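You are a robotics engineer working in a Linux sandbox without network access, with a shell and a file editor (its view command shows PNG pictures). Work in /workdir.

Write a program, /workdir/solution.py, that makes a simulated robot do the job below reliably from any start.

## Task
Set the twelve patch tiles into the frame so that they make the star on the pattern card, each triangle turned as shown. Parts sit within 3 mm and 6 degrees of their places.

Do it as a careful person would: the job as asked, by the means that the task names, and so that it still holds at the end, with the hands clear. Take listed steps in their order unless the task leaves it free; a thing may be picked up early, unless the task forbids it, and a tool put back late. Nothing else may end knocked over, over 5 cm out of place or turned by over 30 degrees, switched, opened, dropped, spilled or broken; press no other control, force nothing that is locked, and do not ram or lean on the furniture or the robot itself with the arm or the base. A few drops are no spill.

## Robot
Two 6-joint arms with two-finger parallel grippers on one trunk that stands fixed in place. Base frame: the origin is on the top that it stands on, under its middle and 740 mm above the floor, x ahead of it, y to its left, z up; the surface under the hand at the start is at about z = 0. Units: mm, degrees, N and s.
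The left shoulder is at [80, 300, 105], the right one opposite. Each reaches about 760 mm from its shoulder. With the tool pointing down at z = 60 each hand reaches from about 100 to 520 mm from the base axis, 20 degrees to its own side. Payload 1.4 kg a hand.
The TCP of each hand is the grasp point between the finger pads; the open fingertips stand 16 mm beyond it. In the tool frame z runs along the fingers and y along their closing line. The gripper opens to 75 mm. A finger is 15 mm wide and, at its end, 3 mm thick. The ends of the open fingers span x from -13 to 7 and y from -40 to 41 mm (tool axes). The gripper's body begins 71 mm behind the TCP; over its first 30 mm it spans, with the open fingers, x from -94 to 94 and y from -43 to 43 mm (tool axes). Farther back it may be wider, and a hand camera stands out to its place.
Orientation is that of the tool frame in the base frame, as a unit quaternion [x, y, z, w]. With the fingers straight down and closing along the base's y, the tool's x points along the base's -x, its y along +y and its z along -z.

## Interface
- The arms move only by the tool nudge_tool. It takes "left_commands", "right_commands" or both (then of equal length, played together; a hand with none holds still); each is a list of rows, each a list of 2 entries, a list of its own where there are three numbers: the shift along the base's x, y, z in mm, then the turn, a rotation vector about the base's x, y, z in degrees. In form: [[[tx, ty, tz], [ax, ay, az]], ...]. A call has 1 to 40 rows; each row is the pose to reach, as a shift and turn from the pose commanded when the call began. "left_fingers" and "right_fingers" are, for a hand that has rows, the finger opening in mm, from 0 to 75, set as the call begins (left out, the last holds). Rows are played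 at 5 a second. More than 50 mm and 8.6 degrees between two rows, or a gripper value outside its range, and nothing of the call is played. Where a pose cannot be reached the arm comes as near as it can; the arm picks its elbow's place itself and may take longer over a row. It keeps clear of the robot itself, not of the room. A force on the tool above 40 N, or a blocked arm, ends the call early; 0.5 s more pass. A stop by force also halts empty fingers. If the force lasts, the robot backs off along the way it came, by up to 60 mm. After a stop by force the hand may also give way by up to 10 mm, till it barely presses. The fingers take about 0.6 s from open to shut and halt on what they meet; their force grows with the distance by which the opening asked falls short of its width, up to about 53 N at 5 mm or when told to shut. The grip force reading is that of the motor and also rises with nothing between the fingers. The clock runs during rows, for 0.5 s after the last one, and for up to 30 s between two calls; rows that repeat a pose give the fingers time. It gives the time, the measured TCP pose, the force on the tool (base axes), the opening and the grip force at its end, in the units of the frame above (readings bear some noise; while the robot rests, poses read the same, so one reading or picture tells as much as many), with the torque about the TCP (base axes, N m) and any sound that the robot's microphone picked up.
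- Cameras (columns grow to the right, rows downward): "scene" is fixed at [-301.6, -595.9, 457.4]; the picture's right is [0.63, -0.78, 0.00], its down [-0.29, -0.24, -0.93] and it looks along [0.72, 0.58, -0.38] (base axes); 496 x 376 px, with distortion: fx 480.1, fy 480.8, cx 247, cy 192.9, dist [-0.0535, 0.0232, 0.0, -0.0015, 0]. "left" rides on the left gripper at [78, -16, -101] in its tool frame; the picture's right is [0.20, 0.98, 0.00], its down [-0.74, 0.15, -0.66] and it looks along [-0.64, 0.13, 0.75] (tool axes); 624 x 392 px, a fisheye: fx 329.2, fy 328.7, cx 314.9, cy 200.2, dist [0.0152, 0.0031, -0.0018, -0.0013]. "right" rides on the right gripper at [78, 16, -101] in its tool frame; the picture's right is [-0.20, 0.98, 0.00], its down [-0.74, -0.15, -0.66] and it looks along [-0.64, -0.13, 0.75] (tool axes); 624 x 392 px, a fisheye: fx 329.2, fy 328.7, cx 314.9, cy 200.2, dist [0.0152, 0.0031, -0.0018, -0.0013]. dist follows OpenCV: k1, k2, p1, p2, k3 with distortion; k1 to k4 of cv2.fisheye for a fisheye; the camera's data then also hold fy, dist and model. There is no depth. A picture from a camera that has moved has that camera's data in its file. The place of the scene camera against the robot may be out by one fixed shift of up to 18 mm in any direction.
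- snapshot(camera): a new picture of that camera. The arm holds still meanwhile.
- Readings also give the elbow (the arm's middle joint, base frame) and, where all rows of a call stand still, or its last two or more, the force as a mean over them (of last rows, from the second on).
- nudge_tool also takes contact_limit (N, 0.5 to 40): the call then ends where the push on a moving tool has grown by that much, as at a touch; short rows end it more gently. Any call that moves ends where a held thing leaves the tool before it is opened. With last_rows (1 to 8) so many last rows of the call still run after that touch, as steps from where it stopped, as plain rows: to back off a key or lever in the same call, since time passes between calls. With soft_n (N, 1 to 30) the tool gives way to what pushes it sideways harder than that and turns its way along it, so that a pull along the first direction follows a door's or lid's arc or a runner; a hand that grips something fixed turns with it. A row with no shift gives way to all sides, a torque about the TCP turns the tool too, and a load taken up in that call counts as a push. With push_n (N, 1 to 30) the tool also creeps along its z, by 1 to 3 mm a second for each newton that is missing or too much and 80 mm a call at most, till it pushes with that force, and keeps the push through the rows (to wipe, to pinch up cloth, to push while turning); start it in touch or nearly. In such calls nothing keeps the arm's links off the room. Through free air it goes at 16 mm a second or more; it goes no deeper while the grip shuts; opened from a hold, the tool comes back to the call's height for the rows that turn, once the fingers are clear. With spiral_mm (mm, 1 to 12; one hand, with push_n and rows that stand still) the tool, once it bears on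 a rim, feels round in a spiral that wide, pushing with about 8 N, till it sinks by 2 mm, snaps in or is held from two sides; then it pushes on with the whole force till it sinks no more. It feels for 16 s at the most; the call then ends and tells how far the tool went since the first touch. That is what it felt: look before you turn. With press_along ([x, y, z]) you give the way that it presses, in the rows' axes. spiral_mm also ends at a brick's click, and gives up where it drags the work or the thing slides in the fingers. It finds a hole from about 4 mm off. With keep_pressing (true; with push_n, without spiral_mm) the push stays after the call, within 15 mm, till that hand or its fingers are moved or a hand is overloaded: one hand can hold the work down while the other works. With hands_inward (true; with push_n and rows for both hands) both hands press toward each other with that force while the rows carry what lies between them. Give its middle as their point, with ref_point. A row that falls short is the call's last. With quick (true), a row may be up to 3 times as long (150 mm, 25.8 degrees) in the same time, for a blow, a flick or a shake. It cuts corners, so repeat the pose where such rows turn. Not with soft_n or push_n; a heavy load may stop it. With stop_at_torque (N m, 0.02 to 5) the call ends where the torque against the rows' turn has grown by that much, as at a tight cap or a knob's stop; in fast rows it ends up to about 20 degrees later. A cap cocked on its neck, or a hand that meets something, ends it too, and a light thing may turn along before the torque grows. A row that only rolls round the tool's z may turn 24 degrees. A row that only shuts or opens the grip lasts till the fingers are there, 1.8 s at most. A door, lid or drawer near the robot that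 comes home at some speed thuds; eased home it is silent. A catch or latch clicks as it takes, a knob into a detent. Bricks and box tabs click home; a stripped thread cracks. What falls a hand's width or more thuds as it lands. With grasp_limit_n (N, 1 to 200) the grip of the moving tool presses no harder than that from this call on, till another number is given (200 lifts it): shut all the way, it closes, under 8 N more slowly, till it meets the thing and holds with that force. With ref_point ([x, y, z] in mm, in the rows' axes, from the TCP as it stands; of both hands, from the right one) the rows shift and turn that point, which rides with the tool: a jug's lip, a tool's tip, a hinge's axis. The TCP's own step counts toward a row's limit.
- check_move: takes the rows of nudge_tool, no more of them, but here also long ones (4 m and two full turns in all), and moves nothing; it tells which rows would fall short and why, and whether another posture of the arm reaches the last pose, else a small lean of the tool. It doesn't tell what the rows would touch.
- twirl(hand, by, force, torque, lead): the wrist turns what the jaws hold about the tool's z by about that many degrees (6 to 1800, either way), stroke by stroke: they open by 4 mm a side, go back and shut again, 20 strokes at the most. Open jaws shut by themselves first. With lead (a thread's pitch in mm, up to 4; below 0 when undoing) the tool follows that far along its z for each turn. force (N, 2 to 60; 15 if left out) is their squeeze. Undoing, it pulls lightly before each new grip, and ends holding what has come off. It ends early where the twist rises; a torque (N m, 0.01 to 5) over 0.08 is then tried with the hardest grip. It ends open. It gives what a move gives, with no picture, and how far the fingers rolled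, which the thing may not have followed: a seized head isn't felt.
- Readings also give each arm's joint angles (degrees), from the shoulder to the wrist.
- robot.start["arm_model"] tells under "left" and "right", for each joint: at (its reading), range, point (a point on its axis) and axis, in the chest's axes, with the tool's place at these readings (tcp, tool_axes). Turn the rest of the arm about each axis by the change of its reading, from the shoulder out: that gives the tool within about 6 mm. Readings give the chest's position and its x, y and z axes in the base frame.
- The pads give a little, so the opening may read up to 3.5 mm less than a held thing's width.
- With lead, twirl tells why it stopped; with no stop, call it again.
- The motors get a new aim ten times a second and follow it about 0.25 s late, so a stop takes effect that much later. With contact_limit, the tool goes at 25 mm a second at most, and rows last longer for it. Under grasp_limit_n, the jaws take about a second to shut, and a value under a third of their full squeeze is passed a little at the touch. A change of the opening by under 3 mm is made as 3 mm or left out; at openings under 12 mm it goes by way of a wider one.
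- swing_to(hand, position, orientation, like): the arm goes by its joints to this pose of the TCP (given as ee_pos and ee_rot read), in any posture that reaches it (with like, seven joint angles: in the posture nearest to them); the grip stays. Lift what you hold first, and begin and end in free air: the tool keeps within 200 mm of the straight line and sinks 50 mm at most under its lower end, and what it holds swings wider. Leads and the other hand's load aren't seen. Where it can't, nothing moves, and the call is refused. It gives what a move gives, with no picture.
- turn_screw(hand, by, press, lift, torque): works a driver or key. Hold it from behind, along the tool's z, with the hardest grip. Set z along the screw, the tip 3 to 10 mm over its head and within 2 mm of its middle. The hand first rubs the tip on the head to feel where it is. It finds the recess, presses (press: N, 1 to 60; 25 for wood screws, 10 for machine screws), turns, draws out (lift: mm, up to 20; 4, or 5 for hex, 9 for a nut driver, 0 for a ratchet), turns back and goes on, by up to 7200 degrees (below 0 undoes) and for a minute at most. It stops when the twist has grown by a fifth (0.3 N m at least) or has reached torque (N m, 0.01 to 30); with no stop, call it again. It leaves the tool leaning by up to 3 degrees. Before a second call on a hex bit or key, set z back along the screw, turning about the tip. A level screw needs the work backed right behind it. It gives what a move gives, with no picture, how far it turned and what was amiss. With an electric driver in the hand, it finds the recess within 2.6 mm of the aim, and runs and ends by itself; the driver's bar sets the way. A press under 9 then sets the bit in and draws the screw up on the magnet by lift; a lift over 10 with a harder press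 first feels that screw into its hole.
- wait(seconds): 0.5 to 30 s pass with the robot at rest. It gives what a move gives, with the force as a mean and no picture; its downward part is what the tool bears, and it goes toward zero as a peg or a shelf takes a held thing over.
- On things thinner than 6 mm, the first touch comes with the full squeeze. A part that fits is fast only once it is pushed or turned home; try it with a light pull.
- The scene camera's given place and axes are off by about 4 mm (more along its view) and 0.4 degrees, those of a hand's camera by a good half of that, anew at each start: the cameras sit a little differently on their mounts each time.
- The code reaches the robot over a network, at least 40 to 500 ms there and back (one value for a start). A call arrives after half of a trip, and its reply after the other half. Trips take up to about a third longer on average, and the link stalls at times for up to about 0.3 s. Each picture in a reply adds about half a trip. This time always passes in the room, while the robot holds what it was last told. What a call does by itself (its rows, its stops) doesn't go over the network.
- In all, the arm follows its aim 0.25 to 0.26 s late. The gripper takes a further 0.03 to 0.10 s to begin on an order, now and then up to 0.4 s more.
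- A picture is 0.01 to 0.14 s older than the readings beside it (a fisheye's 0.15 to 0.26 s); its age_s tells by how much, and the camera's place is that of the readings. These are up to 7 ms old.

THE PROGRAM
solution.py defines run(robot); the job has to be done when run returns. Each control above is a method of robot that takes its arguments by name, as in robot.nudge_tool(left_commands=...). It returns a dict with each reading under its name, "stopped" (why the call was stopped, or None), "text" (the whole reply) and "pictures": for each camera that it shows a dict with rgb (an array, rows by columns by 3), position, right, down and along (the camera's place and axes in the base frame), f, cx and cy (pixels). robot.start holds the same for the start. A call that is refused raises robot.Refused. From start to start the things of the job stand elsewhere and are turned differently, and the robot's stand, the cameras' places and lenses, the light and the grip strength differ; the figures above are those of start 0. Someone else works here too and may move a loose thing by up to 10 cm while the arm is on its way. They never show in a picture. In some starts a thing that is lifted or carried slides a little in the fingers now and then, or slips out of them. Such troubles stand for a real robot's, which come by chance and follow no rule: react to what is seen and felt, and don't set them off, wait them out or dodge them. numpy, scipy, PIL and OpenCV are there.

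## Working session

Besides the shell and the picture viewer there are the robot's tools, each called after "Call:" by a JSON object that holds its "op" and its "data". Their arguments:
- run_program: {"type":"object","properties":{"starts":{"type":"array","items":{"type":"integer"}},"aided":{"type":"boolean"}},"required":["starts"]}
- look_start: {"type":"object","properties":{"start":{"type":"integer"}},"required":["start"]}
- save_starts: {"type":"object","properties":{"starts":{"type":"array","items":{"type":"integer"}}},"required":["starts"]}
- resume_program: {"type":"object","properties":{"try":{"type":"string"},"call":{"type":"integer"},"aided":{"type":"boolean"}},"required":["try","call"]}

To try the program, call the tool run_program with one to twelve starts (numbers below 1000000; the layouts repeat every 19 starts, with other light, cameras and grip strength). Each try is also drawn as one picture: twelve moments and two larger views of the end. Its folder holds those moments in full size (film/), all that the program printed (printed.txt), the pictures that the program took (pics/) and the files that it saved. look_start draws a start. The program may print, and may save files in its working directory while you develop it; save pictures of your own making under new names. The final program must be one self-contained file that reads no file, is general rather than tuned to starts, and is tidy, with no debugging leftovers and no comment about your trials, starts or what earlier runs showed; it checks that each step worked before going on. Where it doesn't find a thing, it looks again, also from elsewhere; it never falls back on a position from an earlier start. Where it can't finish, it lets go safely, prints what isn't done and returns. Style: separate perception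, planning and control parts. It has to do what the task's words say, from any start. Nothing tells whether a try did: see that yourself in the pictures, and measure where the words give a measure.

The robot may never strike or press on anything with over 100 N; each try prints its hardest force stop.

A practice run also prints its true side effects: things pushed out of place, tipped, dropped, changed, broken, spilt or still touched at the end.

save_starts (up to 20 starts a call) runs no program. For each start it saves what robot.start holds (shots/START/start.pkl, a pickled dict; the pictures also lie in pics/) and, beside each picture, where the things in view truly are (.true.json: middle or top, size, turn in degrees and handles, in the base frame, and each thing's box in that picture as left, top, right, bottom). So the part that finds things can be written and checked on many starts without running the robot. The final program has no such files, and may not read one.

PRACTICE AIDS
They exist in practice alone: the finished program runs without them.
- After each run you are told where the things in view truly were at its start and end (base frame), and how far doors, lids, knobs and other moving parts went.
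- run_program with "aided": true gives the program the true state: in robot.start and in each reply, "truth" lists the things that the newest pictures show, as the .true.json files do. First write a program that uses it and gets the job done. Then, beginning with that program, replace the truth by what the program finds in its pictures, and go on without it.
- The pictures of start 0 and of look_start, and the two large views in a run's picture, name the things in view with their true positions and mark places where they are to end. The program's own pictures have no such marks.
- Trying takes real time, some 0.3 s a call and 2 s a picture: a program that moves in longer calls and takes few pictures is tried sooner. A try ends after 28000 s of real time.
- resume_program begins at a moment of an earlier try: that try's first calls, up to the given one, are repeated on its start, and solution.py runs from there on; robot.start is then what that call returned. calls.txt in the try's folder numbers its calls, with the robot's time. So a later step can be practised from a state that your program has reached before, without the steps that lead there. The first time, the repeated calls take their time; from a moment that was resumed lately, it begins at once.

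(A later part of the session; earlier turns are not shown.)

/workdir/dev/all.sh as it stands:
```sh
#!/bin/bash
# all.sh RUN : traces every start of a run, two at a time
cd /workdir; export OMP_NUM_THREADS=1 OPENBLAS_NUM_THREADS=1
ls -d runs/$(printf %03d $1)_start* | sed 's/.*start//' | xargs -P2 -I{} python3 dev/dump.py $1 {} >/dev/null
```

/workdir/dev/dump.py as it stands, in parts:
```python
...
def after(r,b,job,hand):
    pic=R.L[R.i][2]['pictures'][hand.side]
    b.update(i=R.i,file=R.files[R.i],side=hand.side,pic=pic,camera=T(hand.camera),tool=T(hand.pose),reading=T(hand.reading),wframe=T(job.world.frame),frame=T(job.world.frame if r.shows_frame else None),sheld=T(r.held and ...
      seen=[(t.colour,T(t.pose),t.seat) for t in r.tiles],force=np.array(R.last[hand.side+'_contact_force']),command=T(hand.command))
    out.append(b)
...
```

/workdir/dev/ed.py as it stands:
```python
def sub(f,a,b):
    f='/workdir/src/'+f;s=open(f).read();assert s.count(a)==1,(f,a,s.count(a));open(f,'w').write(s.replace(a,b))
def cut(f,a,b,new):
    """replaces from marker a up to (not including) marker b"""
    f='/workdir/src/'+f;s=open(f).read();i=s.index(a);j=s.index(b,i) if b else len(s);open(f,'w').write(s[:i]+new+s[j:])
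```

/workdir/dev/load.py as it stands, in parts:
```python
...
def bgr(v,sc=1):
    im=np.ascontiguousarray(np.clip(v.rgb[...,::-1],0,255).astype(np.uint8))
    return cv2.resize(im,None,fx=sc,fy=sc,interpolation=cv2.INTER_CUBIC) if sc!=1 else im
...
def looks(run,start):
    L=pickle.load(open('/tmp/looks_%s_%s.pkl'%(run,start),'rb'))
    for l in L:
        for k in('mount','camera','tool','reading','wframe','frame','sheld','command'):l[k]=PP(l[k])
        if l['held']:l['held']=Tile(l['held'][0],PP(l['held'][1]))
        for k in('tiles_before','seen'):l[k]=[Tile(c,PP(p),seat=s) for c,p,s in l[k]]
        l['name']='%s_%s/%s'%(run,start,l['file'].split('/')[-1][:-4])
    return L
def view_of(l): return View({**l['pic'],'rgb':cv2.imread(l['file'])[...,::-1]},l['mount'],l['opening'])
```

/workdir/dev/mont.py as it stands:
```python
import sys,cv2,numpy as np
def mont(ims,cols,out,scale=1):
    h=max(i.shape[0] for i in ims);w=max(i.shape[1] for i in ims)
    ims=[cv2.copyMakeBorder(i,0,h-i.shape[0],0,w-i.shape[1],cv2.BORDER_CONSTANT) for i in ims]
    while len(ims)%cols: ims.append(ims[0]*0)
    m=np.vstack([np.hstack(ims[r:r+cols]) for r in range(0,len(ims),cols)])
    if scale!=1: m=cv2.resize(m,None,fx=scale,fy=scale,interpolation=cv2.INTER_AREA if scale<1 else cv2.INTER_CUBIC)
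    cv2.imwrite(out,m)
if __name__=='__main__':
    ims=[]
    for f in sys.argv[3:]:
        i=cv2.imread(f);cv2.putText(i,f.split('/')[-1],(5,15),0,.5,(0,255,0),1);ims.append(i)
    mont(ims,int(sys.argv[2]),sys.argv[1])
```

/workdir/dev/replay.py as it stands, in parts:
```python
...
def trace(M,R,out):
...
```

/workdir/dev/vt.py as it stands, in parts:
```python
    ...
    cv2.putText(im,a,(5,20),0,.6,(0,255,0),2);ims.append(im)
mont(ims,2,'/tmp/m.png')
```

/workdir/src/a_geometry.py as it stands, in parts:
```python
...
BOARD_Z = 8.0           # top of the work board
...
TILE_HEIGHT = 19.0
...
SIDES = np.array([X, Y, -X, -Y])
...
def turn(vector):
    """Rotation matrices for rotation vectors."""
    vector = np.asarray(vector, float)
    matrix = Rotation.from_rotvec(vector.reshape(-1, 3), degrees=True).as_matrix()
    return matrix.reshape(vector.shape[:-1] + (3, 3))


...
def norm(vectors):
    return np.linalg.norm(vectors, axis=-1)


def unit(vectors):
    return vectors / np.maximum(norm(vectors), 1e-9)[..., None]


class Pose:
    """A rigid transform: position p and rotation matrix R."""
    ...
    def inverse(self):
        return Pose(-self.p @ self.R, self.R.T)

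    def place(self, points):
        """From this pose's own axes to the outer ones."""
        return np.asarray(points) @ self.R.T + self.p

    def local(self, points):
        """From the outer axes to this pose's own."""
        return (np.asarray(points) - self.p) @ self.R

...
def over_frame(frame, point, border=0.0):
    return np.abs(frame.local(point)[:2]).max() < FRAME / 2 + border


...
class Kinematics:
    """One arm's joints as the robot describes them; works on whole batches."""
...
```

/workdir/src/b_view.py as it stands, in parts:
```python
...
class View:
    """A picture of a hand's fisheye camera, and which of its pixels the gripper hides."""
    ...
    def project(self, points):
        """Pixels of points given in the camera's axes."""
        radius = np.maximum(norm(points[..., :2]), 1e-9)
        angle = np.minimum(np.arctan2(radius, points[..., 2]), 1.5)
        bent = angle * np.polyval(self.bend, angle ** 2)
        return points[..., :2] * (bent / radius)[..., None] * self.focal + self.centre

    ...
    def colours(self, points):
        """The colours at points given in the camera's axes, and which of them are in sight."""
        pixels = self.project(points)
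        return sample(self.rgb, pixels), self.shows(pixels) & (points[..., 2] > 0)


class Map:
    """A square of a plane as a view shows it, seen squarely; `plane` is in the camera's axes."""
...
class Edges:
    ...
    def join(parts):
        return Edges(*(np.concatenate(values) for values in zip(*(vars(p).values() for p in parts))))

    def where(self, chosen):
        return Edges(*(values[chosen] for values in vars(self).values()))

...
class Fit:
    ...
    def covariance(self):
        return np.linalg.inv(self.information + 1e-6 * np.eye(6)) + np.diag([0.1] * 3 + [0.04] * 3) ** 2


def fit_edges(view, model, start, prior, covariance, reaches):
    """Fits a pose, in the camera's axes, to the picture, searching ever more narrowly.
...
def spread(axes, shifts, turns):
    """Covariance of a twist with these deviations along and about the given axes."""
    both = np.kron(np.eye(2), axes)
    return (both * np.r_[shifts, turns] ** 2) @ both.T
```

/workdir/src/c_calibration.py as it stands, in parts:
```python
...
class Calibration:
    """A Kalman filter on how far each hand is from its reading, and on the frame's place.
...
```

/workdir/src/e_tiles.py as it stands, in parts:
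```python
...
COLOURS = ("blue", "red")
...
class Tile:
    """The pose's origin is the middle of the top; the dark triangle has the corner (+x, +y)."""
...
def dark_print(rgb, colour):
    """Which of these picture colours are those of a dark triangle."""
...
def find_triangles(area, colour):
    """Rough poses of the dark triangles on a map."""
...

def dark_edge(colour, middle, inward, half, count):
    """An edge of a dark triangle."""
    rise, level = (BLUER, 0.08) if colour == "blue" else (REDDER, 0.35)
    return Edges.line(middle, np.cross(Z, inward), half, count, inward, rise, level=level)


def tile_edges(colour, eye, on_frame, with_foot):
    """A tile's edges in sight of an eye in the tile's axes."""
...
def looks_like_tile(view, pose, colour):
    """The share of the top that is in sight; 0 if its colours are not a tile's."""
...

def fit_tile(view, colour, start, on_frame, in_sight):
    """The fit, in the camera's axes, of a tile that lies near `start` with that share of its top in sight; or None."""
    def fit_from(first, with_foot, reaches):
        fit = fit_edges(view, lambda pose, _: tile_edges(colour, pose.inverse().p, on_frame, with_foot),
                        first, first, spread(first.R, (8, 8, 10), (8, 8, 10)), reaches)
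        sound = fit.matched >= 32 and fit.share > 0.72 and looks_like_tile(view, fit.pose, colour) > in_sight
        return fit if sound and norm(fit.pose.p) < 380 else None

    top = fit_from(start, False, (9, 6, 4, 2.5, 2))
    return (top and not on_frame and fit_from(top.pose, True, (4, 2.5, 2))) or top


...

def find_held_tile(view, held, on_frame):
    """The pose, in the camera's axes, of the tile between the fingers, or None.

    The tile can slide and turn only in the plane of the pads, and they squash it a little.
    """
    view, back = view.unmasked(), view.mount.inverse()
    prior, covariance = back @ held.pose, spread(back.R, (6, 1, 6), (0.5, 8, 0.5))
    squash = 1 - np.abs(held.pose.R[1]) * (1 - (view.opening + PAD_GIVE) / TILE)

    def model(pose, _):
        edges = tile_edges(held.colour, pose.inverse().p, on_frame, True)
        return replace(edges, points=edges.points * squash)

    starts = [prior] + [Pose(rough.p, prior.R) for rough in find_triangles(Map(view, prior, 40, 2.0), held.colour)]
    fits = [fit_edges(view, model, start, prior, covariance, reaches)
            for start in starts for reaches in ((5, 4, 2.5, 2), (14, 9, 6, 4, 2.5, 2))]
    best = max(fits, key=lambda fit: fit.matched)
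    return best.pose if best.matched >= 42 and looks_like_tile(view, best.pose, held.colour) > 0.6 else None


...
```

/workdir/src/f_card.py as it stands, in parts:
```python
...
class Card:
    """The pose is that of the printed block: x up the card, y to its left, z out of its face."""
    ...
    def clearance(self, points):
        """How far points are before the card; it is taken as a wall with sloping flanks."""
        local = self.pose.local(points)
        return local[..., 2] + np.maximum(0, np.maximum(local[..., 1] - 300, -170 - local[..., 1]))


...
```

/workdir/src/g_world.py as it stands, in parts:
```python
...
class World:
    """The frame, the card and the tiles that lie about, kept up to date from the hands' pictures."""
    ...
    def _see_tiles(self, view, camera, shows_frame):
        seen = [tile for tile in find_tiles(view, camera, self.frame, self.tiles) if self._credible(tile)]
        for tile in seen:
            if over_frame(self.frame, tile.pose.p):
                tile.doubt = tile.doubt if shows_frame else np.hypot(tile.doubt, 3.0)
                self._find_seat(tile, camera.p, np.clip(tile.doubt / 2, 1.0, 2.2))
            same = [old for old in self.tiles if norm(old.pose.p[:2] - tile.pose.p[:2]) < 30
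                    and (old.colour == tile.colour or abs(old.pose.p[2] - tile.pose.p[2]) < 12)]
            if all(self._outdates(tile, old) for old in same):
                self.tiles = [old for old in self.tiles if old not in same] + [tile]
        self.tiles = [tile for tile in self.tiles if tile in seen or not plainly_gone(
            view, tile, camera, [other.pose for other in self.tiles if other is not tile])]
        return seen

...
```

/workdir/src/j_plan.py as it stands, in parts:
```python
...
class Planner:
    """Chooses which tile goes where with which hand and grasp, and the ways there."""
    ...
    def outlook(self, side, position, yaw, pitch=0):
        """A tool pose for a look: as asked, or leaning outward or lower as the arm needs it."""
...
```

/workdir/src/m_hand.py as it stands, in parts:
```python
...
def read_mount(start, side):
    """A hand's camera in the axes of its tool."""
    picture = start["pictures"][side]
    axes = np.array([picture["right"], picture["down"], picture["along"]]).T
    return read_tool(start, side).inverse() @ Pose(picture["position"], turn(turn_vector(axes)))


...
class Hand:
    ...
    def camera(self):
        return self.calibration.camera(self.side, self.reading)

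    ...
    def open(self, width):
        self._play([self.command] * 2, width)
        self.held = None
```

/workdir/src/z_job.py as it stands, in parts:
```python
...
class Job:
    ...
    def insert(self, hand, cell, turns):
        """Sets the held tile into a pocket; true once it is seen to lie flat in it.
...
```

```bash
cd /workdir; ls runs/011_start13; time dev/all.sh 11; for s in 9 10 11 12 13 14; do echo == $s; grep -v ' look \|shut\|pick True\|insert True\|find_frame True\|read_card' /tmp/trace_11_$s.txt | cut -c1-110; done
```

```text
calls.txt
film
film.png
log.pkl
pics
printed.txt
solution.py
== 9
   6   survey
  19   survey
  27   survey
  39   survey
  40 MOVE right blue [ 261.5 -371.4   27.1] yaw 102 tilt 0.7 None -> (3, 1) 2 pitch 0
  56 MOVE right red [ 373.7 -197.3   26.4] yaw 123 tilt 0.3 None -> (2, 1) 2 pitch 0
  73 MOVE right red [ 200.6 -214.    27.3] yaw -111 tilt 0.5 None -> (2, 2) 3 pitch 0
  89 MOVE right blue [ 444.5 -281.4   25.9] yaw 6 tilt 20.1 None -> (2, 0) 0 pitch 25
 112 MOVE right blue [ 181.9 -355.4   27.5] yaw -90 tilt 1.4 None -> (1, 0) 1 pitch 0
 129 MOVE right blue [ 364.5 -282.6   25.8] yaw -70 tilt 0.6 None -> (0, 1) 3 pitch 0
 146 MOVE left blue [333.9 340.6  26. ] yaw -109 tilt 1.3 None -> (3, 2) 1 pitch 0
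 193   insert False
 193   put_back
 199 MOVE left blue [416.5 150.2  27.2] yaw -154 tilt 0.3 None -> (3, 2) 1 pitch 10
 216 MOVE left blue [158.7 191.4  27. ] yaw 155 tilt 0.4 None -> (2, 3) 3 pitch 0
 232 MOVE left blue [331.2 338.8  26.2] yaw -108 tilt 1.3 None -> (1, 3) 2 pitch 0
 253 MOVE left red [206.  325.   26.8] yaw 142 tilt 0.5 None -> (1, 2) 0 pitch 0
 270 MOVE left red [455.4 287.6  22.8] yaw 53 tilt 12.2 None -> (1, 1) 1 pitch 10
 288 MOVE left blue [275.7 172.6  26.5] yaw -72 tilt 0.2 None -> (0, 2) 0 pitch 0
 320   inspect True
== 10
   8   survey
  21   survey
  30 MOVE right blue [ 176.  -217.    26.3] yaw -156 tilt 7.1 None -> (3, 1) 2 pitch 10
  52 MOVE right blue [ 347.5 -209.9   26.7] yaw -1 tilt 0.9 None -> (2, 0) 0 pitch 0
  71 MOVE right red [ 323.3 -385.4   27.3] yaw 97 tilt 2.7 None -> (2, 1) 2 pitch 0
  93   cannot follow
  94 MOVE right blue [ 368.6 -292.2   29.6] yaw -31 tilt 2.0 None -> (1, 0) 1 pitch 0
 111 MOVE right red [ 466.4 -224.3   26.1] yaw 170 tilt 1.0 None -> (1, 1) 1 pitch 0
 128 MOVE right blue [ 207.8 -368.4   27.9] yaw -100 tilt 0.6 None -> (0, 1) 3 pitch 0
 147 MOVE left blue [466.6 284.5  22.8] yaw -157 tilt 1.3 None -> (3, 2) 1 pitch 10
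 163 MOVE left blue [317.2 189.8  22.7] yaw -141 tilt 4.3 None -> (2, 3) 3 pitch 0
 183 MOVE left red [287.5 333.1  27.8] yaw -102 tilt 0.3 None -> (2, 2) 3 pitch 10
 199 MOVE left blue [188.5 197.7  27.4] yaw -157 tilt 7.6 None -> (1, 3) 2 pitch 0
 215 MOVE left red [401.8 356.7  25.3] yaw -77 tilt 1.2 None -> (1, 2) 0 pitch 0
 231 MOVE left blue [443.1 148.   26. ] yaw -83 tilt 0.8 None -> (0, 2) 0 pitch 0
 263   inspect True
== 11
   6   survey
  19   survey
  26 MOVE right blue [ 187.1 -393.    28.5] yaw 147 tilt 14.5 None -> (3, 1) 2 pitch 0
  28   sight_tile False
  28   pick False
  28   survey
  36   survey
  37 MOVE right blue [ 236.6 -283.2   27.7] yaw -40 tilt 1.6 None -> (3, 1) 2 pitch 0
  53 MOVE right blue [ 313.  -251.    26.4] yaw -12 tilt 0.5 None -> (2, 0) 0 pitch 0
  73 MOVE right red [ 347.6 -396.1   26.9] yaw -108 tilt 0.4 None -> (2, 1) 2 pitch 0
  91 MOVE right red [ 434.9 -262.7   25.7] yaw 98 tilt 1.0 None -> (1, 1) 1 pitch 0
 107   cannot follow
 108 MOVE right blue [ 147.2 -449.2   20.5] yaw 164 tilt 0.6 None -> (1, 0) 1 pitch 0
 124 MOVE right blue [ 464.1 -434.7   27. ] yaw -128 tilt 0.4 None -> (0, 1) 3 pitch 0
 144 MOVE left blue [461.4 125.5  35.2] yaw -167 tilt 4.4 None -> (3, 2) 1 pitch 25
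 146   sight_tile False
 146   pick False
 147 MOVE left blue [321.2 261.6  27.5] yaw -51 tilt 0.6 None -> (2, 3) 3 pitch 0
 166 MOVE left blue [484.8 109.   27.3] yaw -166 tilt 0.3 None -> (3, 2) 1 pitch 18
 182 MOVE left red [249.6 213.2  26.9] yaw 176 tilt 0.1 None -> (2, 2) 3 pitch 10
 198 MOVE left blue [182.6 131.8  25.6] yaw -114 tilt 15.4 None -> (1, 3) 2 pitch 0
 214 MOVE left red [409.4 258.2  26.7] yaw 72 tilt 0.3 None -> (1, 2) 0 pitch 0
 233 MOVE left blue [493.7 302.3  26.3] yaw -109 tilt 0.3 None -> (0, 2) 0 pitch 0
 265   inspect True
== 12
   6   survey
  19   survey
  28 MOVE right blue [ 413.7 -319.2   25.9] yaw 37 tilt 1.1 None -> (3, 1) 2 pitch 18
  46 MOVE right blue [ 223.7 -228.5   26.4] yaw 8 tilt 1.1 None -> (2, 0) 0 pitch 0
  62 MOVE right red [ 472.  -149.9   26.8] yaw 109 tilt 0.2 None -> (2, 1) 2 pitch 10
  79 MOVE right blue [ 321.1 -190.3   26.2] yaw 98 tilt 0.3 None -> (1, 0) 1 pitch 0
  97 MOVE right red [ 336.1 -286.9   26.7] yaw 41 tilt 0.4 None -> (1, 1) 1 pitch 0
 115 MOVE right blue [ 217.8 -334.7   25.6] yaw -6 tilt 0.7 None -> (0, 1) 3 pitch 0
 133 MOVE left blue [395.3 376.9  26.6] yaw 43 tilt 2.1 None -> (3, 2) 1 pitch 10
 152 MOVE left blue [213.  211.3  27.7] yaw -99 tilt 1.2 None -> (2, 3) 3 pitch 0
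 170 MOVE left red [262.1 345.1  30. ] yaw -57 tilt 1.4 None -> (2, 2) 3 pitch 0
 186 MOVE left blue [380.5 119.   36.8] yaw -89 tilt 3.5 None -> (2, 3) 3 pitch 0
 188   pick False
 189   cannot follow
 190   cannot follow
 191 MOVE left red [453.8 293.4  27.5] yaw 151 tilt 0.1 None -> (1, 2) 0 pitch 0
 208   cannot follow
 209   cannot follow
 210   cannot follow
 211   cannot follow
 212 MOVE left blue [346.5 224.7  25.9] yaw 7 tilt 1.0 None -> (1, 3) 2 pitch 15
 229 MOVE left blue [435.7 225.4  26. ] yaw 1 tilt 0.7 None -> (0, 2) 0 pitch 0
 261   inspect True
== 13
   6   survey
  19   survey
  27   survey
  47   survey
  69 MOVE left blue [361.  152.7  26.6] yaw -180 tilt 1.2 None -> (2, 3) 3 pitch 10
  86 MOVE left red [460.6 237.   26.3] yaw -113 tilt 0.3 None -> (2, 2) 3 pitch 18
 103 MOVE left blue [460.1 133.4  25.5] yaw 176 tilt 0.5 None -> (1, 3) 2 pitch 10
 120 MOVE left red [316.1 290.4  27. ] yaw 140 tilt 0.7 None -> (1, 2) 0 pitch 10
 136 MOVE left blue [202.6 134.2  25. ] yaw -37 tilt 0.7 None -> (0, 2) 0 pitch 0
 154 MOVE left blue [292.7 214.3  27.8] yaw 8 tilt 0.8 None -> (0, 1) 3 pitch 10
 176 MOVE right blue [ 214.7 -444.    28.1] yaw 115 tilt 0.1 None -> (3, 1) 2 pitch 0
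 193 MOVE right blue [ 329.6 -253.8   26.9] yaw 90 tilt 0.5 None -> (3, 2) 1 pitch 10
 209 MOVE right blue [ 319.9 -349.3   26.6] yaw -17 tilt 0.4 None -> (2, 0) 0 pitch 0
 226   cannot follow
 227 MOVE right red [ 420.7 -296.4   28. ] yaw -72 tilt 0.4 None -> (1, 1) 1 pitch 0
 243   cannot follow
 244   cannot follow
 245   cannot follow
 246   cannot follow
 247 MOVE right blue [ 187.4 -261.7   25.6] yaw -41 tilt 14.3 None -> (1, 0) 1 pitch 15
 271   survey
 291   survey
 321   survey
 341   survey
== 14
   6   survey
  19   survey
  20 MOVE right blue [ 444.9 -314.5   29.8] yaw -62 tilt 1.0 None -> (2, 0) 0 pitch 0
  24   sight_tile False
  25   close_on False
  28   pick False
  28   survey
  30   survey
  31 MOVE right red [ 487.  -179.5   26.4] yaw 108 tilt 0.8 None -> (2, 1) 2 pitch 10
  49   cannot follow
  50 MOVE right blue [ 406.8 -184.    28. ] yaw -88 tilt 1.2 None -> (2, 0) 0 pitch 0
  68 MOVE right blue [ 285.5 -246.8   25.9] yaw 133 tilt 3.1 None -> (1, 0) 1 pitch 0
  86 MOVE right red [ 370.2 -330.3   27.3] yaw -101 tilt 0.4 None -> (1, 1) 1 pitch 0
 103 MOVE right blue [ 450.2 -232.1   26.9] yaw -66 tilt 0.1 None -> (0, 1) 3 pitch 0
 120 MOVE right blue [ 298.5 -145.5   25.8] yaw 67 tilt 0.9 None -> (0, 2) 0 pitch 0
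 140 MOVE left blue [237.3 230.1  26.3] yaw 88 tilt 1.2 None -> (3, 2) 1 pitch 0
 158 MOVE left blue [453.7 222.3  27.4] yaw 171 tilt 0.9 None -> (3, 1) 2 pitch 10
 174 MOVE left blue [376.  385.6  29.7] yaw 38 tilt 1.2 None -> (2, 3) 3 pitch 0
 190 MOVE left red [460.  387.6  26.7] yaw -111 tilt 0.7 None -> (2, 2) 3 pitch 0
 208 MOVE left blue [305.2 391.9  28.3] yaw -165 tilt 0.4 None -> (1, 3) 2 pitch 0
 225 MOVE left red [346.6 245.6  26.6] yaw 140 tilt 0.7 None -> (1, 2) 0 pitch 0
 255   inspect True
real	4m23.203s
user	7m40.590s
sys	0m0.923s
```

View /workdir/runs/011_start13/film.png

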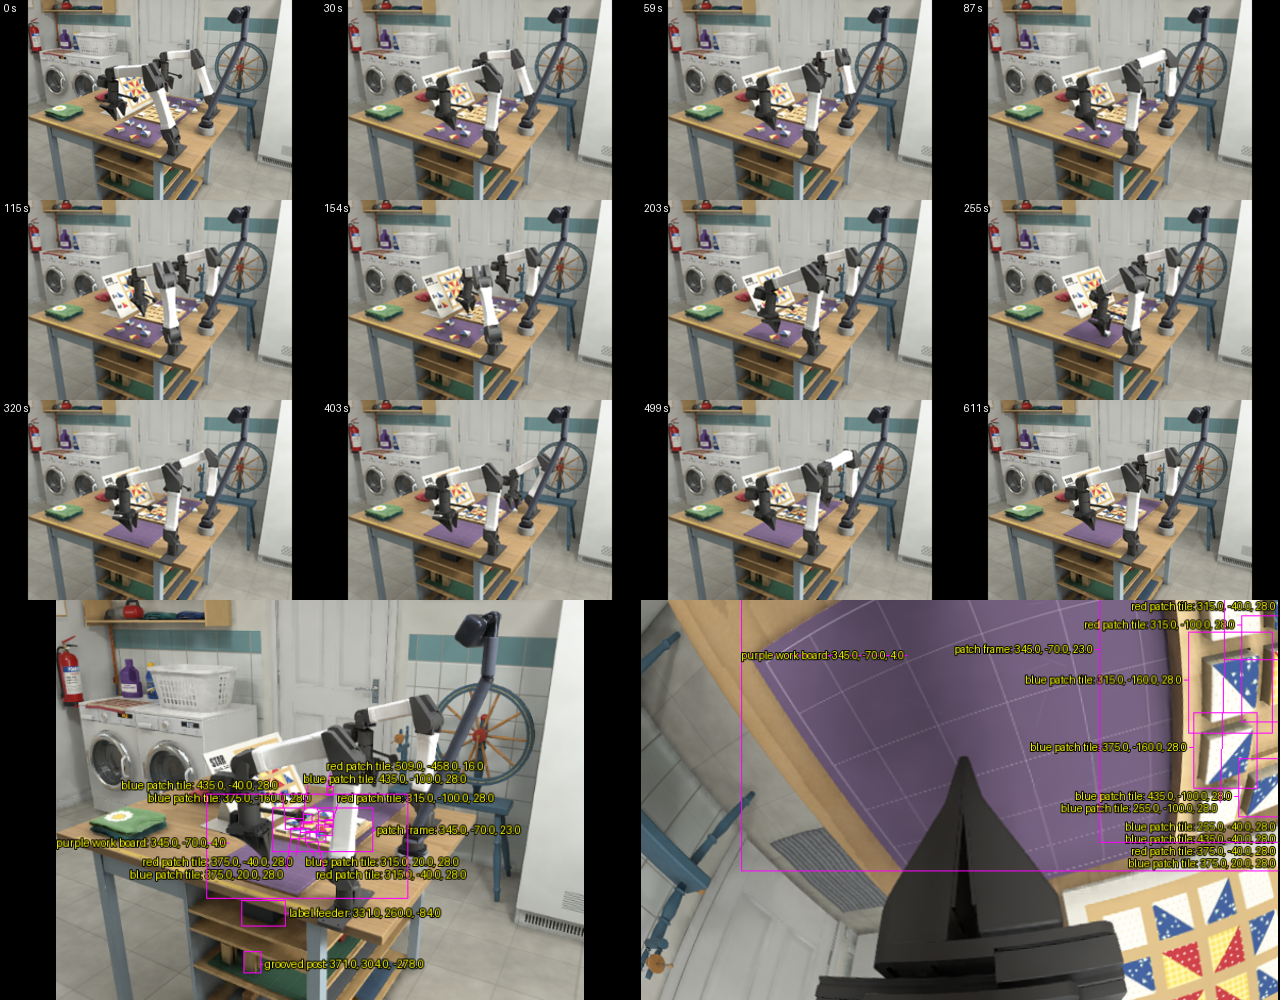

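```bash
cd /workdir; export OMP_NUM_THREADS=1; awk '$1>=19 && $1<=47' /tmp/trace_11_13.txt | cut -c1-130; python3 - <<'EOF'
import sys;sys.path.insert(0,'dev')
from load import *
ims=[]
for l in looks(11,13):
    if l['side']=='right' and 19<l['i']<=47:
        v=view_of(l);im=bgr(v);u=v.project(l['camera'].local([512,-468,25.]));cv2.circle(im,tuple(u.astype(int)),25,(0,255,0),1)
        cv2.putText(im,l['name'],(5,15),0,.5,(0,255,0),1)
        if 0<u[0]<624 and 0<u[1]<392:ims.append(im)
mont(ims[:9],3,'/tmp/m.png')
EOF
```

```text
  19     look r 024_right [ 323.5 -141.3  123.8] frame True 470/479 s2.0 seen 0 known 9 open 12  F [ 0.2  0.7 -0.1]
  19   find_frame True
  19   survey
  21     look r 026_right [ 322.3 -178.6  115.4] frame True 511/519 s0.5 seen 3 known 9 open 12  F [0.1 0.8 0.4]
  23     look r 029_right [ 339.7 -375.3  115.2] frame True 117/118 s1.7 seen 2 known 9 open 12  F [-1.9  0.  -1. ]
  25     look r 031_right [ 255.2 -352.3  115.5] frame True 252/255 s1.4 seen 4 known 10 open 12  F [ 1.9 -0.1 -0.2]
  27     look r 034_right [ 222.4 -186.7  113.9] frame True 304/315 s1.2 seen 4 known 11 open 12  F [1.6 0.8 0.1]
  27   survey
  29     look r 036_right [ 412.8 -238.1  115.3] frame True 285/291 s1.5 seen 1 known 11 open 12  F [-5.1 -0.2 -1.3]
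  31     look r 039_right [ 355.2 -468.9  113.2] frame False 0/0 seen 1 known 11 open 12  F [-3.6  2.8 -1.2]
  33     look r 041_right [ 207.9 -474.1  115.4] frame False 0/0 seen 2 known 11 open 12  F [ 0.5 -1.2  1.2]
  35     look r 044_right [ 218.5 -274.8  115.2] frame True 485/500 s1.3 seen 3 known 11 open 12  F [ 1.4  0.1 -0.3]
  37     look r 046_right [160.6 -83.2 115.4] frame True 568/589 s1.1 seen 1 known 11 open 12  F [-0.2 -1.4 -1.8]
  39     look r 049_right [278.4 -39.  115.1] frame True 478/482 s0.6 seen 3 known 11 open 12  F [-2.2 -2.1 -1.5]
  41     look r 051_right [ 322.7 -176.5  113.8] frame True 502/509 s0.5 seen 3 known 11 open 12  F [ 0.2 -0.2 -1.5]
  43     look r 054_right [ 341.1 -376.6  116.2] frame True 115/116 s1.3 seen 2 known 11 open 12  F [2.1 0.1 1.3]
  45     look r 056_right [ 254.7 -352.5  113.7] frame True 249/255 s1.9 seen 4 known 11 open 12  F [ 1.5 -1.   0.8]
  47     look r 059_right [ 223.2 -184.7  115.3] frame True 308/320 s1.0 seen 4 known 11 open 12  F [-1.  -0.1  0.1]
  47   survey
```

View /tmp/m.png

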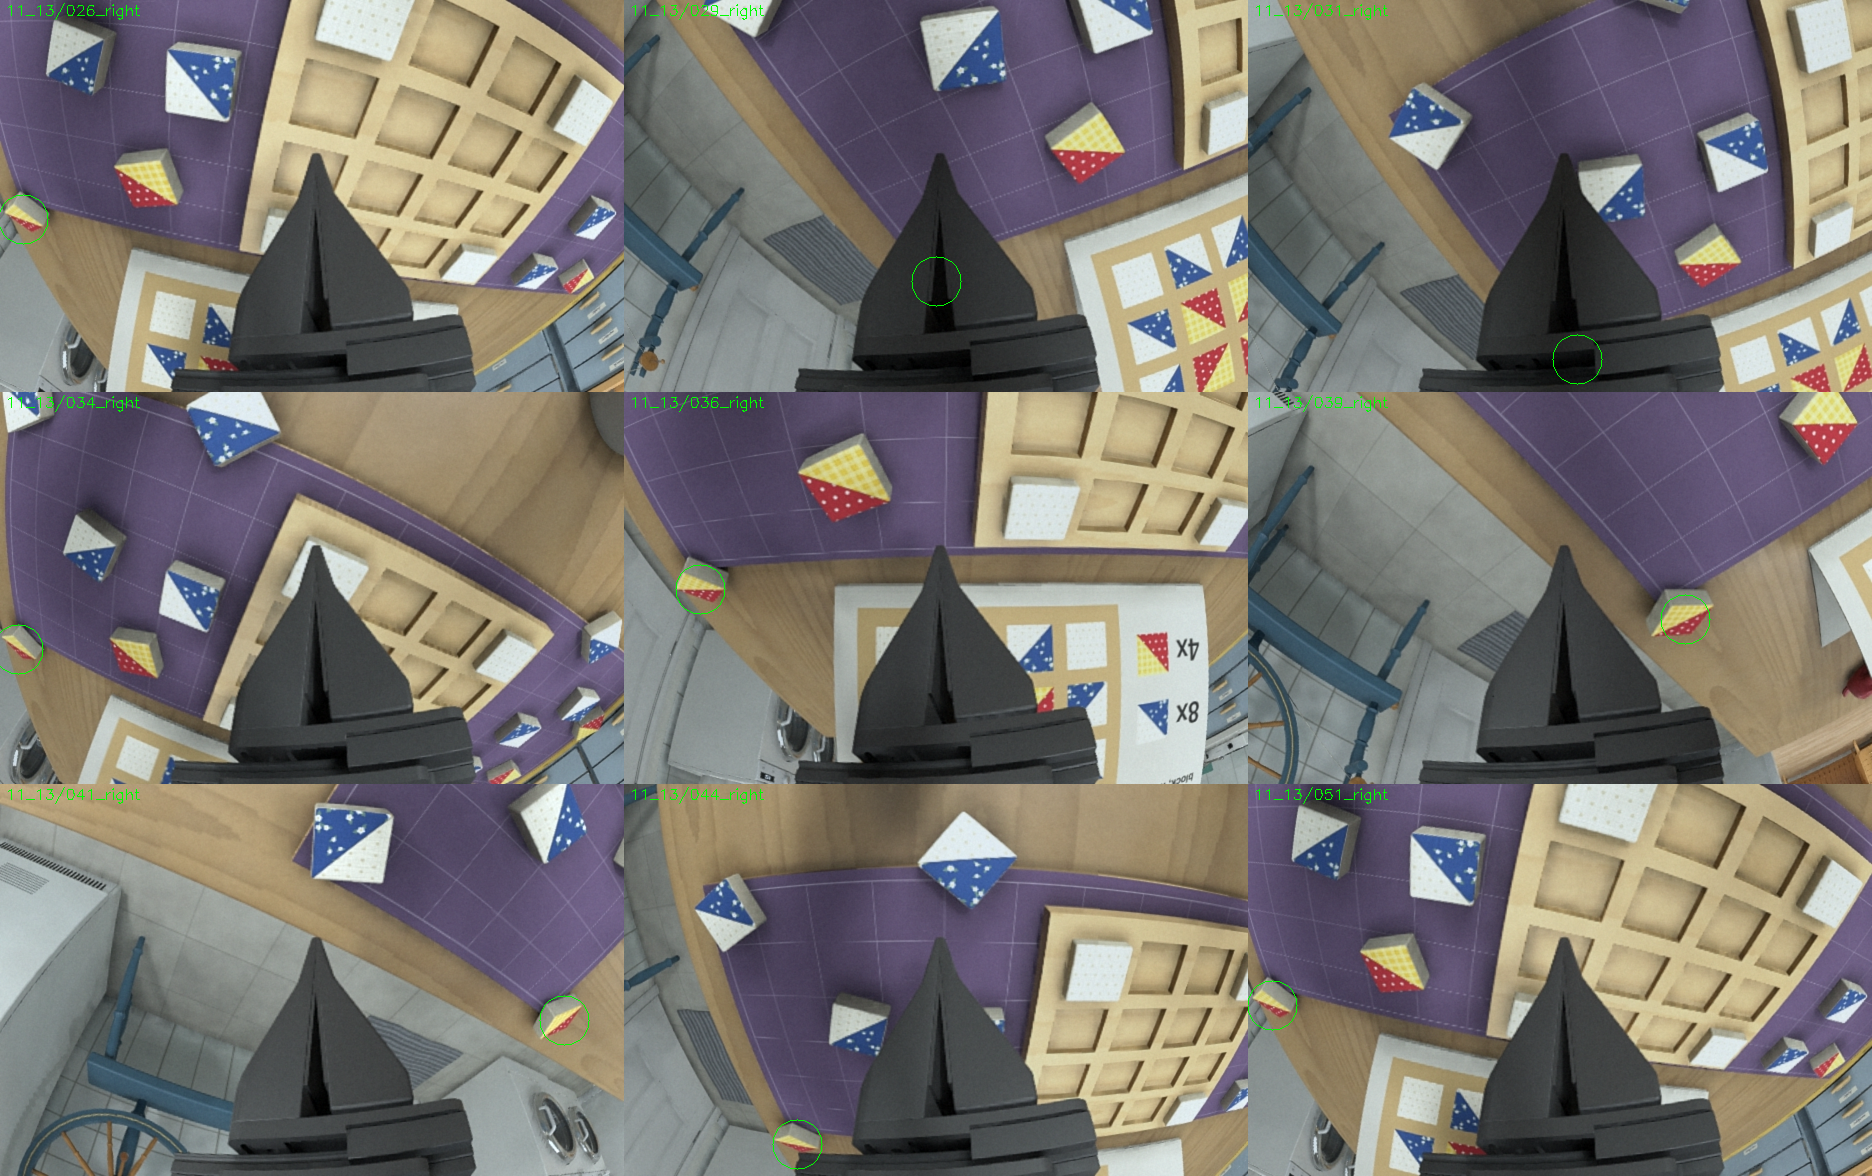

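```bash
cd /workdir; PYTHONPATH=dev python3 - <<'EOF'
from ed import *
sub('e_tiles.py','''def dark_edge(''','''def find_leaning_triangles(view, area, colour, explained):
    """Rough poses for the dark spots of a map that are far from the explained points, seen on leaning planes."""
    dark = (dark_print(area.rgb, colour) & area.shown).astype(np.uint8)
    count, labels = cv2.connectedComponents(cv2.dilate(dark, np.ones((3, 3))))
    poses = []
    for spot in (labels == label for label in range(1, count)):
        middle = area.plane.place(area.points[spot].mean(0))
        whole = area.shown[spot].all() and 150 < dark[spot].sum() * area.step ** 2 < 2000
        if whole and all(norm(middle - point) > 30 for point in explained):
            for heading in range(0, 360, 60):
                plane = Pose(middle, area.plane.R @ turn(turn(heading * Z) @ (18 * X)))
                poses += find_triangles(Map(view, plane, 50, 2.0), colour)[:1]
    return poses


def dark_edge(''')
cut('e_tiles.py','def fit_tile(','def find_held_tile(','''def fit_tile(view, colour, start, on_frame):
    """The fit of a lying tile near `start`, in the camera's axes, or None; off the frame its foot shows too."""
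    def fit_from(first, with_foot, reaches):
        fit = fit_edges(view, lambda pose, _: tile_edges(colour, pose.inverse().p, on_frame, with_foot),
                        first, first, spread(first.R, (8, 8, 10), (8, 8, 10)), reaches)
        sound = fit.matched >= 32 and fit.share > 0.72 and looks_like_tile(view, fit.pose, colour) > 0.6
        return fit if sound and norm(fit.pose.p) < 380 else None

    top = fit_from(start, False, (9, 6, 4, 2.5, 2))
    return (top and not on_frame and fit_from(top.pose, True, (4, 2.5, 2))) or top


def find_tiles(view, camera, frame, card, known):
    """The tiles that lie in sight before the card, in the base's axes."""
    def fits_near(colour, poses):
        fits = [fit_tile(view, colour, pose, over_frame(frame, camera.place(pose.p))) for pose in poses]
        return [(colour, fit) for fit in fits if fit]

    ahead = camera.p + 150 * camera.R[:, 2]
    plane = Pose([ahead[0], ahead[1], BOARD_Z + TILE_HEIGHT + 5])
    area = Map(view, camera.inverse() @ plane, 300, 2.5)
    area.shown &= card.clearance(plane.place(area.points)) > -10
    found = []
    for colour in COLOURS:
        expected = [camera.inverse() @ tile.pose for tile in known if tile.colour == colour]
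        found += fits_near(colour, expected + find_triangles(area, colour))
        found += fits_near(colour, find_leaning_triangles(view, area, colour, [fit.pose.p for _, fit in found]))
    tiles = []
    for colour, fit in sorted(found, key=lambda both: -both[1].matched):
        pose = camera @ fit.pose
        if all(norm(pose.p - tile.pose.p) > 25 for tile in tiles):
            tiles.append(Tile(colour, pose, min(np.sqrt(np.trace(fit.covariance[:3, :3])), 10.0)))
    return tiles


''')
sub('g_world.py','find_tiles(view, camera, self.frame, self.tiles)','find_tiles(view, camera, self.frame, self.card, self.tiles)')
EOF
sed -i "s/frame=T(job.world.frame if r.shows_frame else None),/frame=T(job.world.frame if r.shows_frame else None),card=job.world.card and T(job.world.card.pose),/" dev/dump.py
cat > dev/t26.py <<'EOF'
"""survey pictures: which true tiles are found from scratch"""
import sys,time,json;sys.path.insert(0,'/workdir/dev')
from load import *
def truth(s):
    T={}
    for f in glob.glob(f'/workdir/shots/{s%19}/pics/*.true.json'):
        d=json.load(open(f));d=d if isinstance(d,list) else d.get('things',d)
        for t in d:T[t['name'],tuple(t['centre'])]=t
    return list(T.values())
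def card_of(s,F):
    C=([t for t in truth(s) if 'pattern card' in t['name']]or[{'centre':[F[0]+285,F[1],0],'yaw':-90}])[0]
    return Card(Pose([C['centre'][0]-22,C['centre'][1]-52,134],turn((C['yaw']+90)*Z)@turn(-65*Y)),{})
if __name__=='__main__':
  r=int(sys.argv[1])
  for s in map(int,sys.argv[2:]):
    L=[l for l in looks(r,s)][2:];L=L[:next(i for i,l in enumerate(L) if l['opening']>20)];card=card_of(s,L[-1]['wframe'].p);S=[];t0=time.time()
    for l in L:
        for t in find_tiles(view_of(l),l['camera'],l['wframe'],card,[]):
            g=[g for g in S if norm(g[0][0].pose.p[:2]-t.pose.p[:2])<30]
            (g[0] if g else (S.append([]) or S[-1])).append((t,l['name'].split('/')[1][:3]))
    print(s,len(L),'looks',len(S),'tiles %.2fs'%((time.time()-t0)/len(L)))
    for g in S:
        if len(g)<3 or max(t.pose.tilt for t,_ in g)>6:print('  ',g[0][0].colour,g[0][0].pose.p.round(),' '.join('%s:z%.0f/t%.0f/d%.0f'%(n,t.pose.p[2],t.pose.tilt,t.doubt) for t,n in g))
EOF
export OMP_NUM_THREADS=1; python3 dev/t26.py 11 13 9 10 > /tmp/a.txt & python3 dev/t26.py 11 11 12 14 >/tmp/b.txt; wait; cat /tmp/a.txt /tmp/b.txt; python3 dev/t26.py 8 6 7 3
```

```text
13 30 looks 12 tiles 0.40s
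   blue [ 188. -261.   27.] 034:z27/t11/d3 044:z26/t11/d1 059:z28/t11/d4
   red [ 509. -471.   28.] 039:z28/t13/d3
9 16 looks 12 tiles 0.40s
   red [458. 289.  24.] 010:z24/t13/d3 013:z23/t12/d2 015:z24/t13/d3
   blue [413. 150.  24.] 013:z24/t1/d3 015:z25/t1/d3
   red [204. 328.  28.] 015:z28/t2/d1 018:z28/t1/d2
   blue [ 183. -355.   29.] 032:z29/t2/d9 044:z28/t1/d1
   red [ 200. -214.   28.] 034:z28/t3/d1 044:z27/t1/d1
   blue [ 444. -281.   26.] 037:z26/t20/d1 039:z27/t21/d2
   blue [159. 191.  27.] 049:z27/t0/d3
10 11 looks 12 tiles 0.49s
   blue [183. 191.  26.] 008:z26/t17/d1 020:z27/t8/d1
   blue [442. 152.  24.] 015:z24/t3/d4 018:z26/t4/d5
   blue [ 208. -368.   30.] 034:z30/t2/d2
   blue [ 176. -217.   26.] 037:z26/t7/d1
11 9 looks 12 tiles 0.47s
   red [246. 218.  24.] 015:z24/t0/d1 018:z27/t0/d1
   blue [461. 126.  35.] 015:z35/t4/d10
   blue [182. 134.  27.] 018:z27/t16/d1
   blue [ 459. -431.   31.] 027:z31/t2/d10
   blue [ 187. -393.   29.] 032:z29/t15/d1
   blue [ 236. -282.   28.] 032:z28/t0/d1
12 10 looks 12 tiles 0.45s
   red [262. 345.  30.] 015:z30/t1/d1 018:z27/t1/d2
   blue [213. 211.  28.] 018:z28/t1/d1
   red [ 475. -149.   26.] 024:z26/t1/d2 032:z23/t1/d3
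   blue [ 214. -334.   27.] 032:z27/t1/d1 035:z26/t1/d2
   blue [ 224. -229.   26.] 035:z26/t1/d2
14 6 looks 12 tiles 0.46s
   red [462. 373.  27.] 010:z27/t1/d3 013:z27/t1/d3
   blue [377. 384.  29.] 010:z29/t1/d2 018:z30/t1/d3
   blue [234. 224.  28.] 018:z28/t1/d1
   red [ 372. -331.   29.] 022:z29/t0/d3
   blue [ 286. -247.   26.] 022:z26/t3/d1
   red [ 486. -180.   29.] 022:z29/t1/d5 024:z24/t0/d2
   blue [ 445. -315.   30.] 022:z30/t1/d5
   blue [ 401. -183.   35.] 022:z35/t5/d8 024:z27/t2/d1
   blue [ 304. -145.   27.] 024:z27/t2/d1
6 21 looks 12 tiles 0.44s
   red [459. 299.  24.] 010:z24/t13/d2 013:z24/t14/d2 066:z25/t14/d2
   blue [235. 325.  26.] 016:z26/t2/d1 018:z27/t1/d1
7 26 looks 12 tiles 0.44s
   red [456. 289.  28.] 010:z28/t17/d2 013:z25/t17/d2 064:z28/t17/d2 067:z25/t17/d2 077:z28/t16/d1
3 20 looks 12 tiles 0.48s
   blue [399. 123.  27.] 010:z27/t1/d2 015:z24/t3/d5
   blue [212. 157.  28.] 018:z28/t1/d1 047:z27/t0/d2
   blue [223. 266.  28.] 018:z28/t1/d1
   red [ 179. -240.   28.] 060:z28/t2/d1
```

```bash
cd /workdir; cat > dev/t27.py <<'EOF'
"""chooses survey poses by coverage"""
import sys;sys.path.insert(0,'/workdir/dev')
from load import *
st=pickle.load(open('/workdir/shots/0/start.pkl','rb'));H=('left','right')
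cal=Calibration({h:Kinematics(st,h) for h in H},{h:read_mount(st,h) for h in H});w=World(cal);pl=Planner(w)
w.card=Card(Pose([582-22,-20,134],turn(-65*Y)),{})
v=View(st['pictures']['left'],cal.mounts['left'],0);base=cal.kinematics['left'].points[0]*[1,1,0]
P=np.array([(x,y,27) for x in range(110,571,20) for y in range(-30,521,20)],float);r=norm((P-base)[:,:2]);P=P[(r>110)&(r<540)&(w.card.clearance(P)>30)]
N=np.array([Z]+[turn(20*a)@Z for a in SIDES]);edge=np.array([np.ones(len(P),bool),P[:,1]<-999,P[:,0]>430,P[:,1]>330,P[:,0]<210]) # axis X tilts to -y, Y to +x, -X to +y, -Y to -x
ring=np.array([(24*np.cos(a),24*np.sin(a),0) for a in np.arange(8)*np.pi/4]+[(0,0,0)])
def cover(radius,bearing,pitch,roll):
    t=pl.outlook('left',base+turn(bearing*Z)@[radius,0,115],bearing+roll,pitch)
    if t is None:return None
    cam=t@cal.mounts['left']
    if norm((cam.p-base)[:2])<100:return None
    ok=v.colours(cam.local(P[:,None]+ring))[1].all(1);d=norm(cam.p-P);c=unit(cam.p-P)@N.T
    return (ok&(d<300))[None]&(c.T>.55)&(c.T[0]>.5)&edge
usual=[(290,-25,0,0),(290,15,0,0),(200,15,-10,0),(200,-35,-10,0)]
further=[(360,-10,10,0),(340,30,0,0),(230,50,0,0),(160,-10,-20,0),(240,-65,0,0),(340,-50,0,0)]
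def rep(L):
    c=sum(cover(*p).astype(int) for p in L if cover(*p) is not None);print(len(L),[round(float((c[i][edge[i]]>0).mean()),2) for i in(0,2,3,4)],[round(float((c[i][edge[i]]>1).mean()),2) for i in(0,2,3,4)]);return c
rep(usual);rep(usual+further)
C={p:cover(*p) for p in itertools.product((160,200,240,290,340,380,420),range(-70,61,10),(-20,-10,0,10),(0,-60,60)) if p[3]==0 or p[0]>=240}
C={p:c for p,c in C.items() if c is not None}
core=(P[:,0]>150)&(P[:,0]<520)&(P[:,1]>100)&(P[:,1]<460)
L=[];c=np.zeros(edge.shape,int)
for k in range(12):
    wgt=np.where(c==0,1,np.where(c==1,.15 if k>3 else .03,0))*(np.where(core,1,.1) if k<5 else 1)
    p=max(C,key=lambda p:(C[p]*wgt).sum()*(1-.1*(p[3]!=0)));L.append(p);print(p,'core',end=' ');c=rep(L);print('      core',[round(float((c[i][edge[i]&core]>0).mean()),2) for i in(0,2,3,4)])
c=rep(usual);print('usual core',[round(float((c[i][edge[i]&core]>0).mean()),2) for i in(0,2,3,4)])
EOF
export OMP_NUM_THREADS=1; time python3 dev/t27.py
```

```text
4 [0.66, 0.0, 0.3, 0.57] [0.24, 0.0, 0.01, 0.0]
10 [0.86, 0.0, 0.73, 0.78] [0.7, 0.0, 0.34, 0.52]
(290, 20, -20, 60) core 1 [0.27, 0.22, 0.59, 0.03] [0.0, 0.0, 0.0, 0.0]
      core [0.35, 0.37, 0.87, 0.11]
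(240, -20, -20, -60) core 2 [0.52, 0.22, 0.59, 0.3] [0.01, 0.0, 0.01, 0.0]
      core [0.71, 0.37, 0.87, 0.56]
(240, -10, -10, 0) core 3 [0.67, 0.22, 0.59, 0.3] [0.14, 0.0, 0.11, 0.0]
      core [0.92, 0.37, 0.88, 0.56]
(290, -10, -20, 60) core 4 [0.7, 0.41, 0.59, 0.32] [0.26, 0.0, 0.11, 0.01]
      core [0.99, 0.73, 0.88, 0.61]
(240, 30, -20, 60) core 5 [0.76, 0.41, 0.79, 0.49] [0.37, 0.0, 0.43, 0.04]
      core [0.99, 0.73, 0.99, 0.89]
(340, -50, -10, -60) core 6 [0.91, 0.41, 0.79, 0.62] [0.42, 0.0, 0.43, 0.1]
      core [0.99, 0.73, 0.99, 0.89]
(340, 30, -20, 60) core 7 [0.95, 0.51, 0.94, 0.62] [0.48, 0.08, 0.61, 0.1]
      core [0.99, 0.81, 1.0, 0.89]
(240, -70, 0, 60) core 8 [0.96, 0.51, 0.94, 0.83] [0.6, 0.08, 0.61, 0.42]
      core [0.99, 0.81, 1.0, 0.92]
(160, 20, -20, 0) core 9 [0.96, 0.51, 0.94, 0.98] [0.69, 0.08, 0.65, 0.6]
      core [0.99, 0.81, 1.0, 0.94]
(380, 10, -20, 60) core 10 [0.97, 0.68, 0.95, 0.98] [0.75, 0.17, 0.73, 0.6]
      core [1.0, 0.96, 1.0, 0.94]
(380, -40, -10, -60) core 11 [1.0, 0.78, 0.95, 0.98] [0.84, 0.17, 0.73, 0.6]
      core [1.0, 0.96, 1.0, 0.94]
(420, 20, -10, 60) core 12 [1.0, 0.9, 0.96, 0.98] [0.87, 0.3, 0.77, 0.6]
      core [1.0, 0.96, 1.0, 0.94]
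4 [0.66, 0.0, 0.3, 0.57] [0.24, 0.0, 0.01, 0.0]
usual core [0.73, 0.0, 0.52, 0.53]
real	0m5.020s
user	0m4.685s
sys	0m0.092s
```

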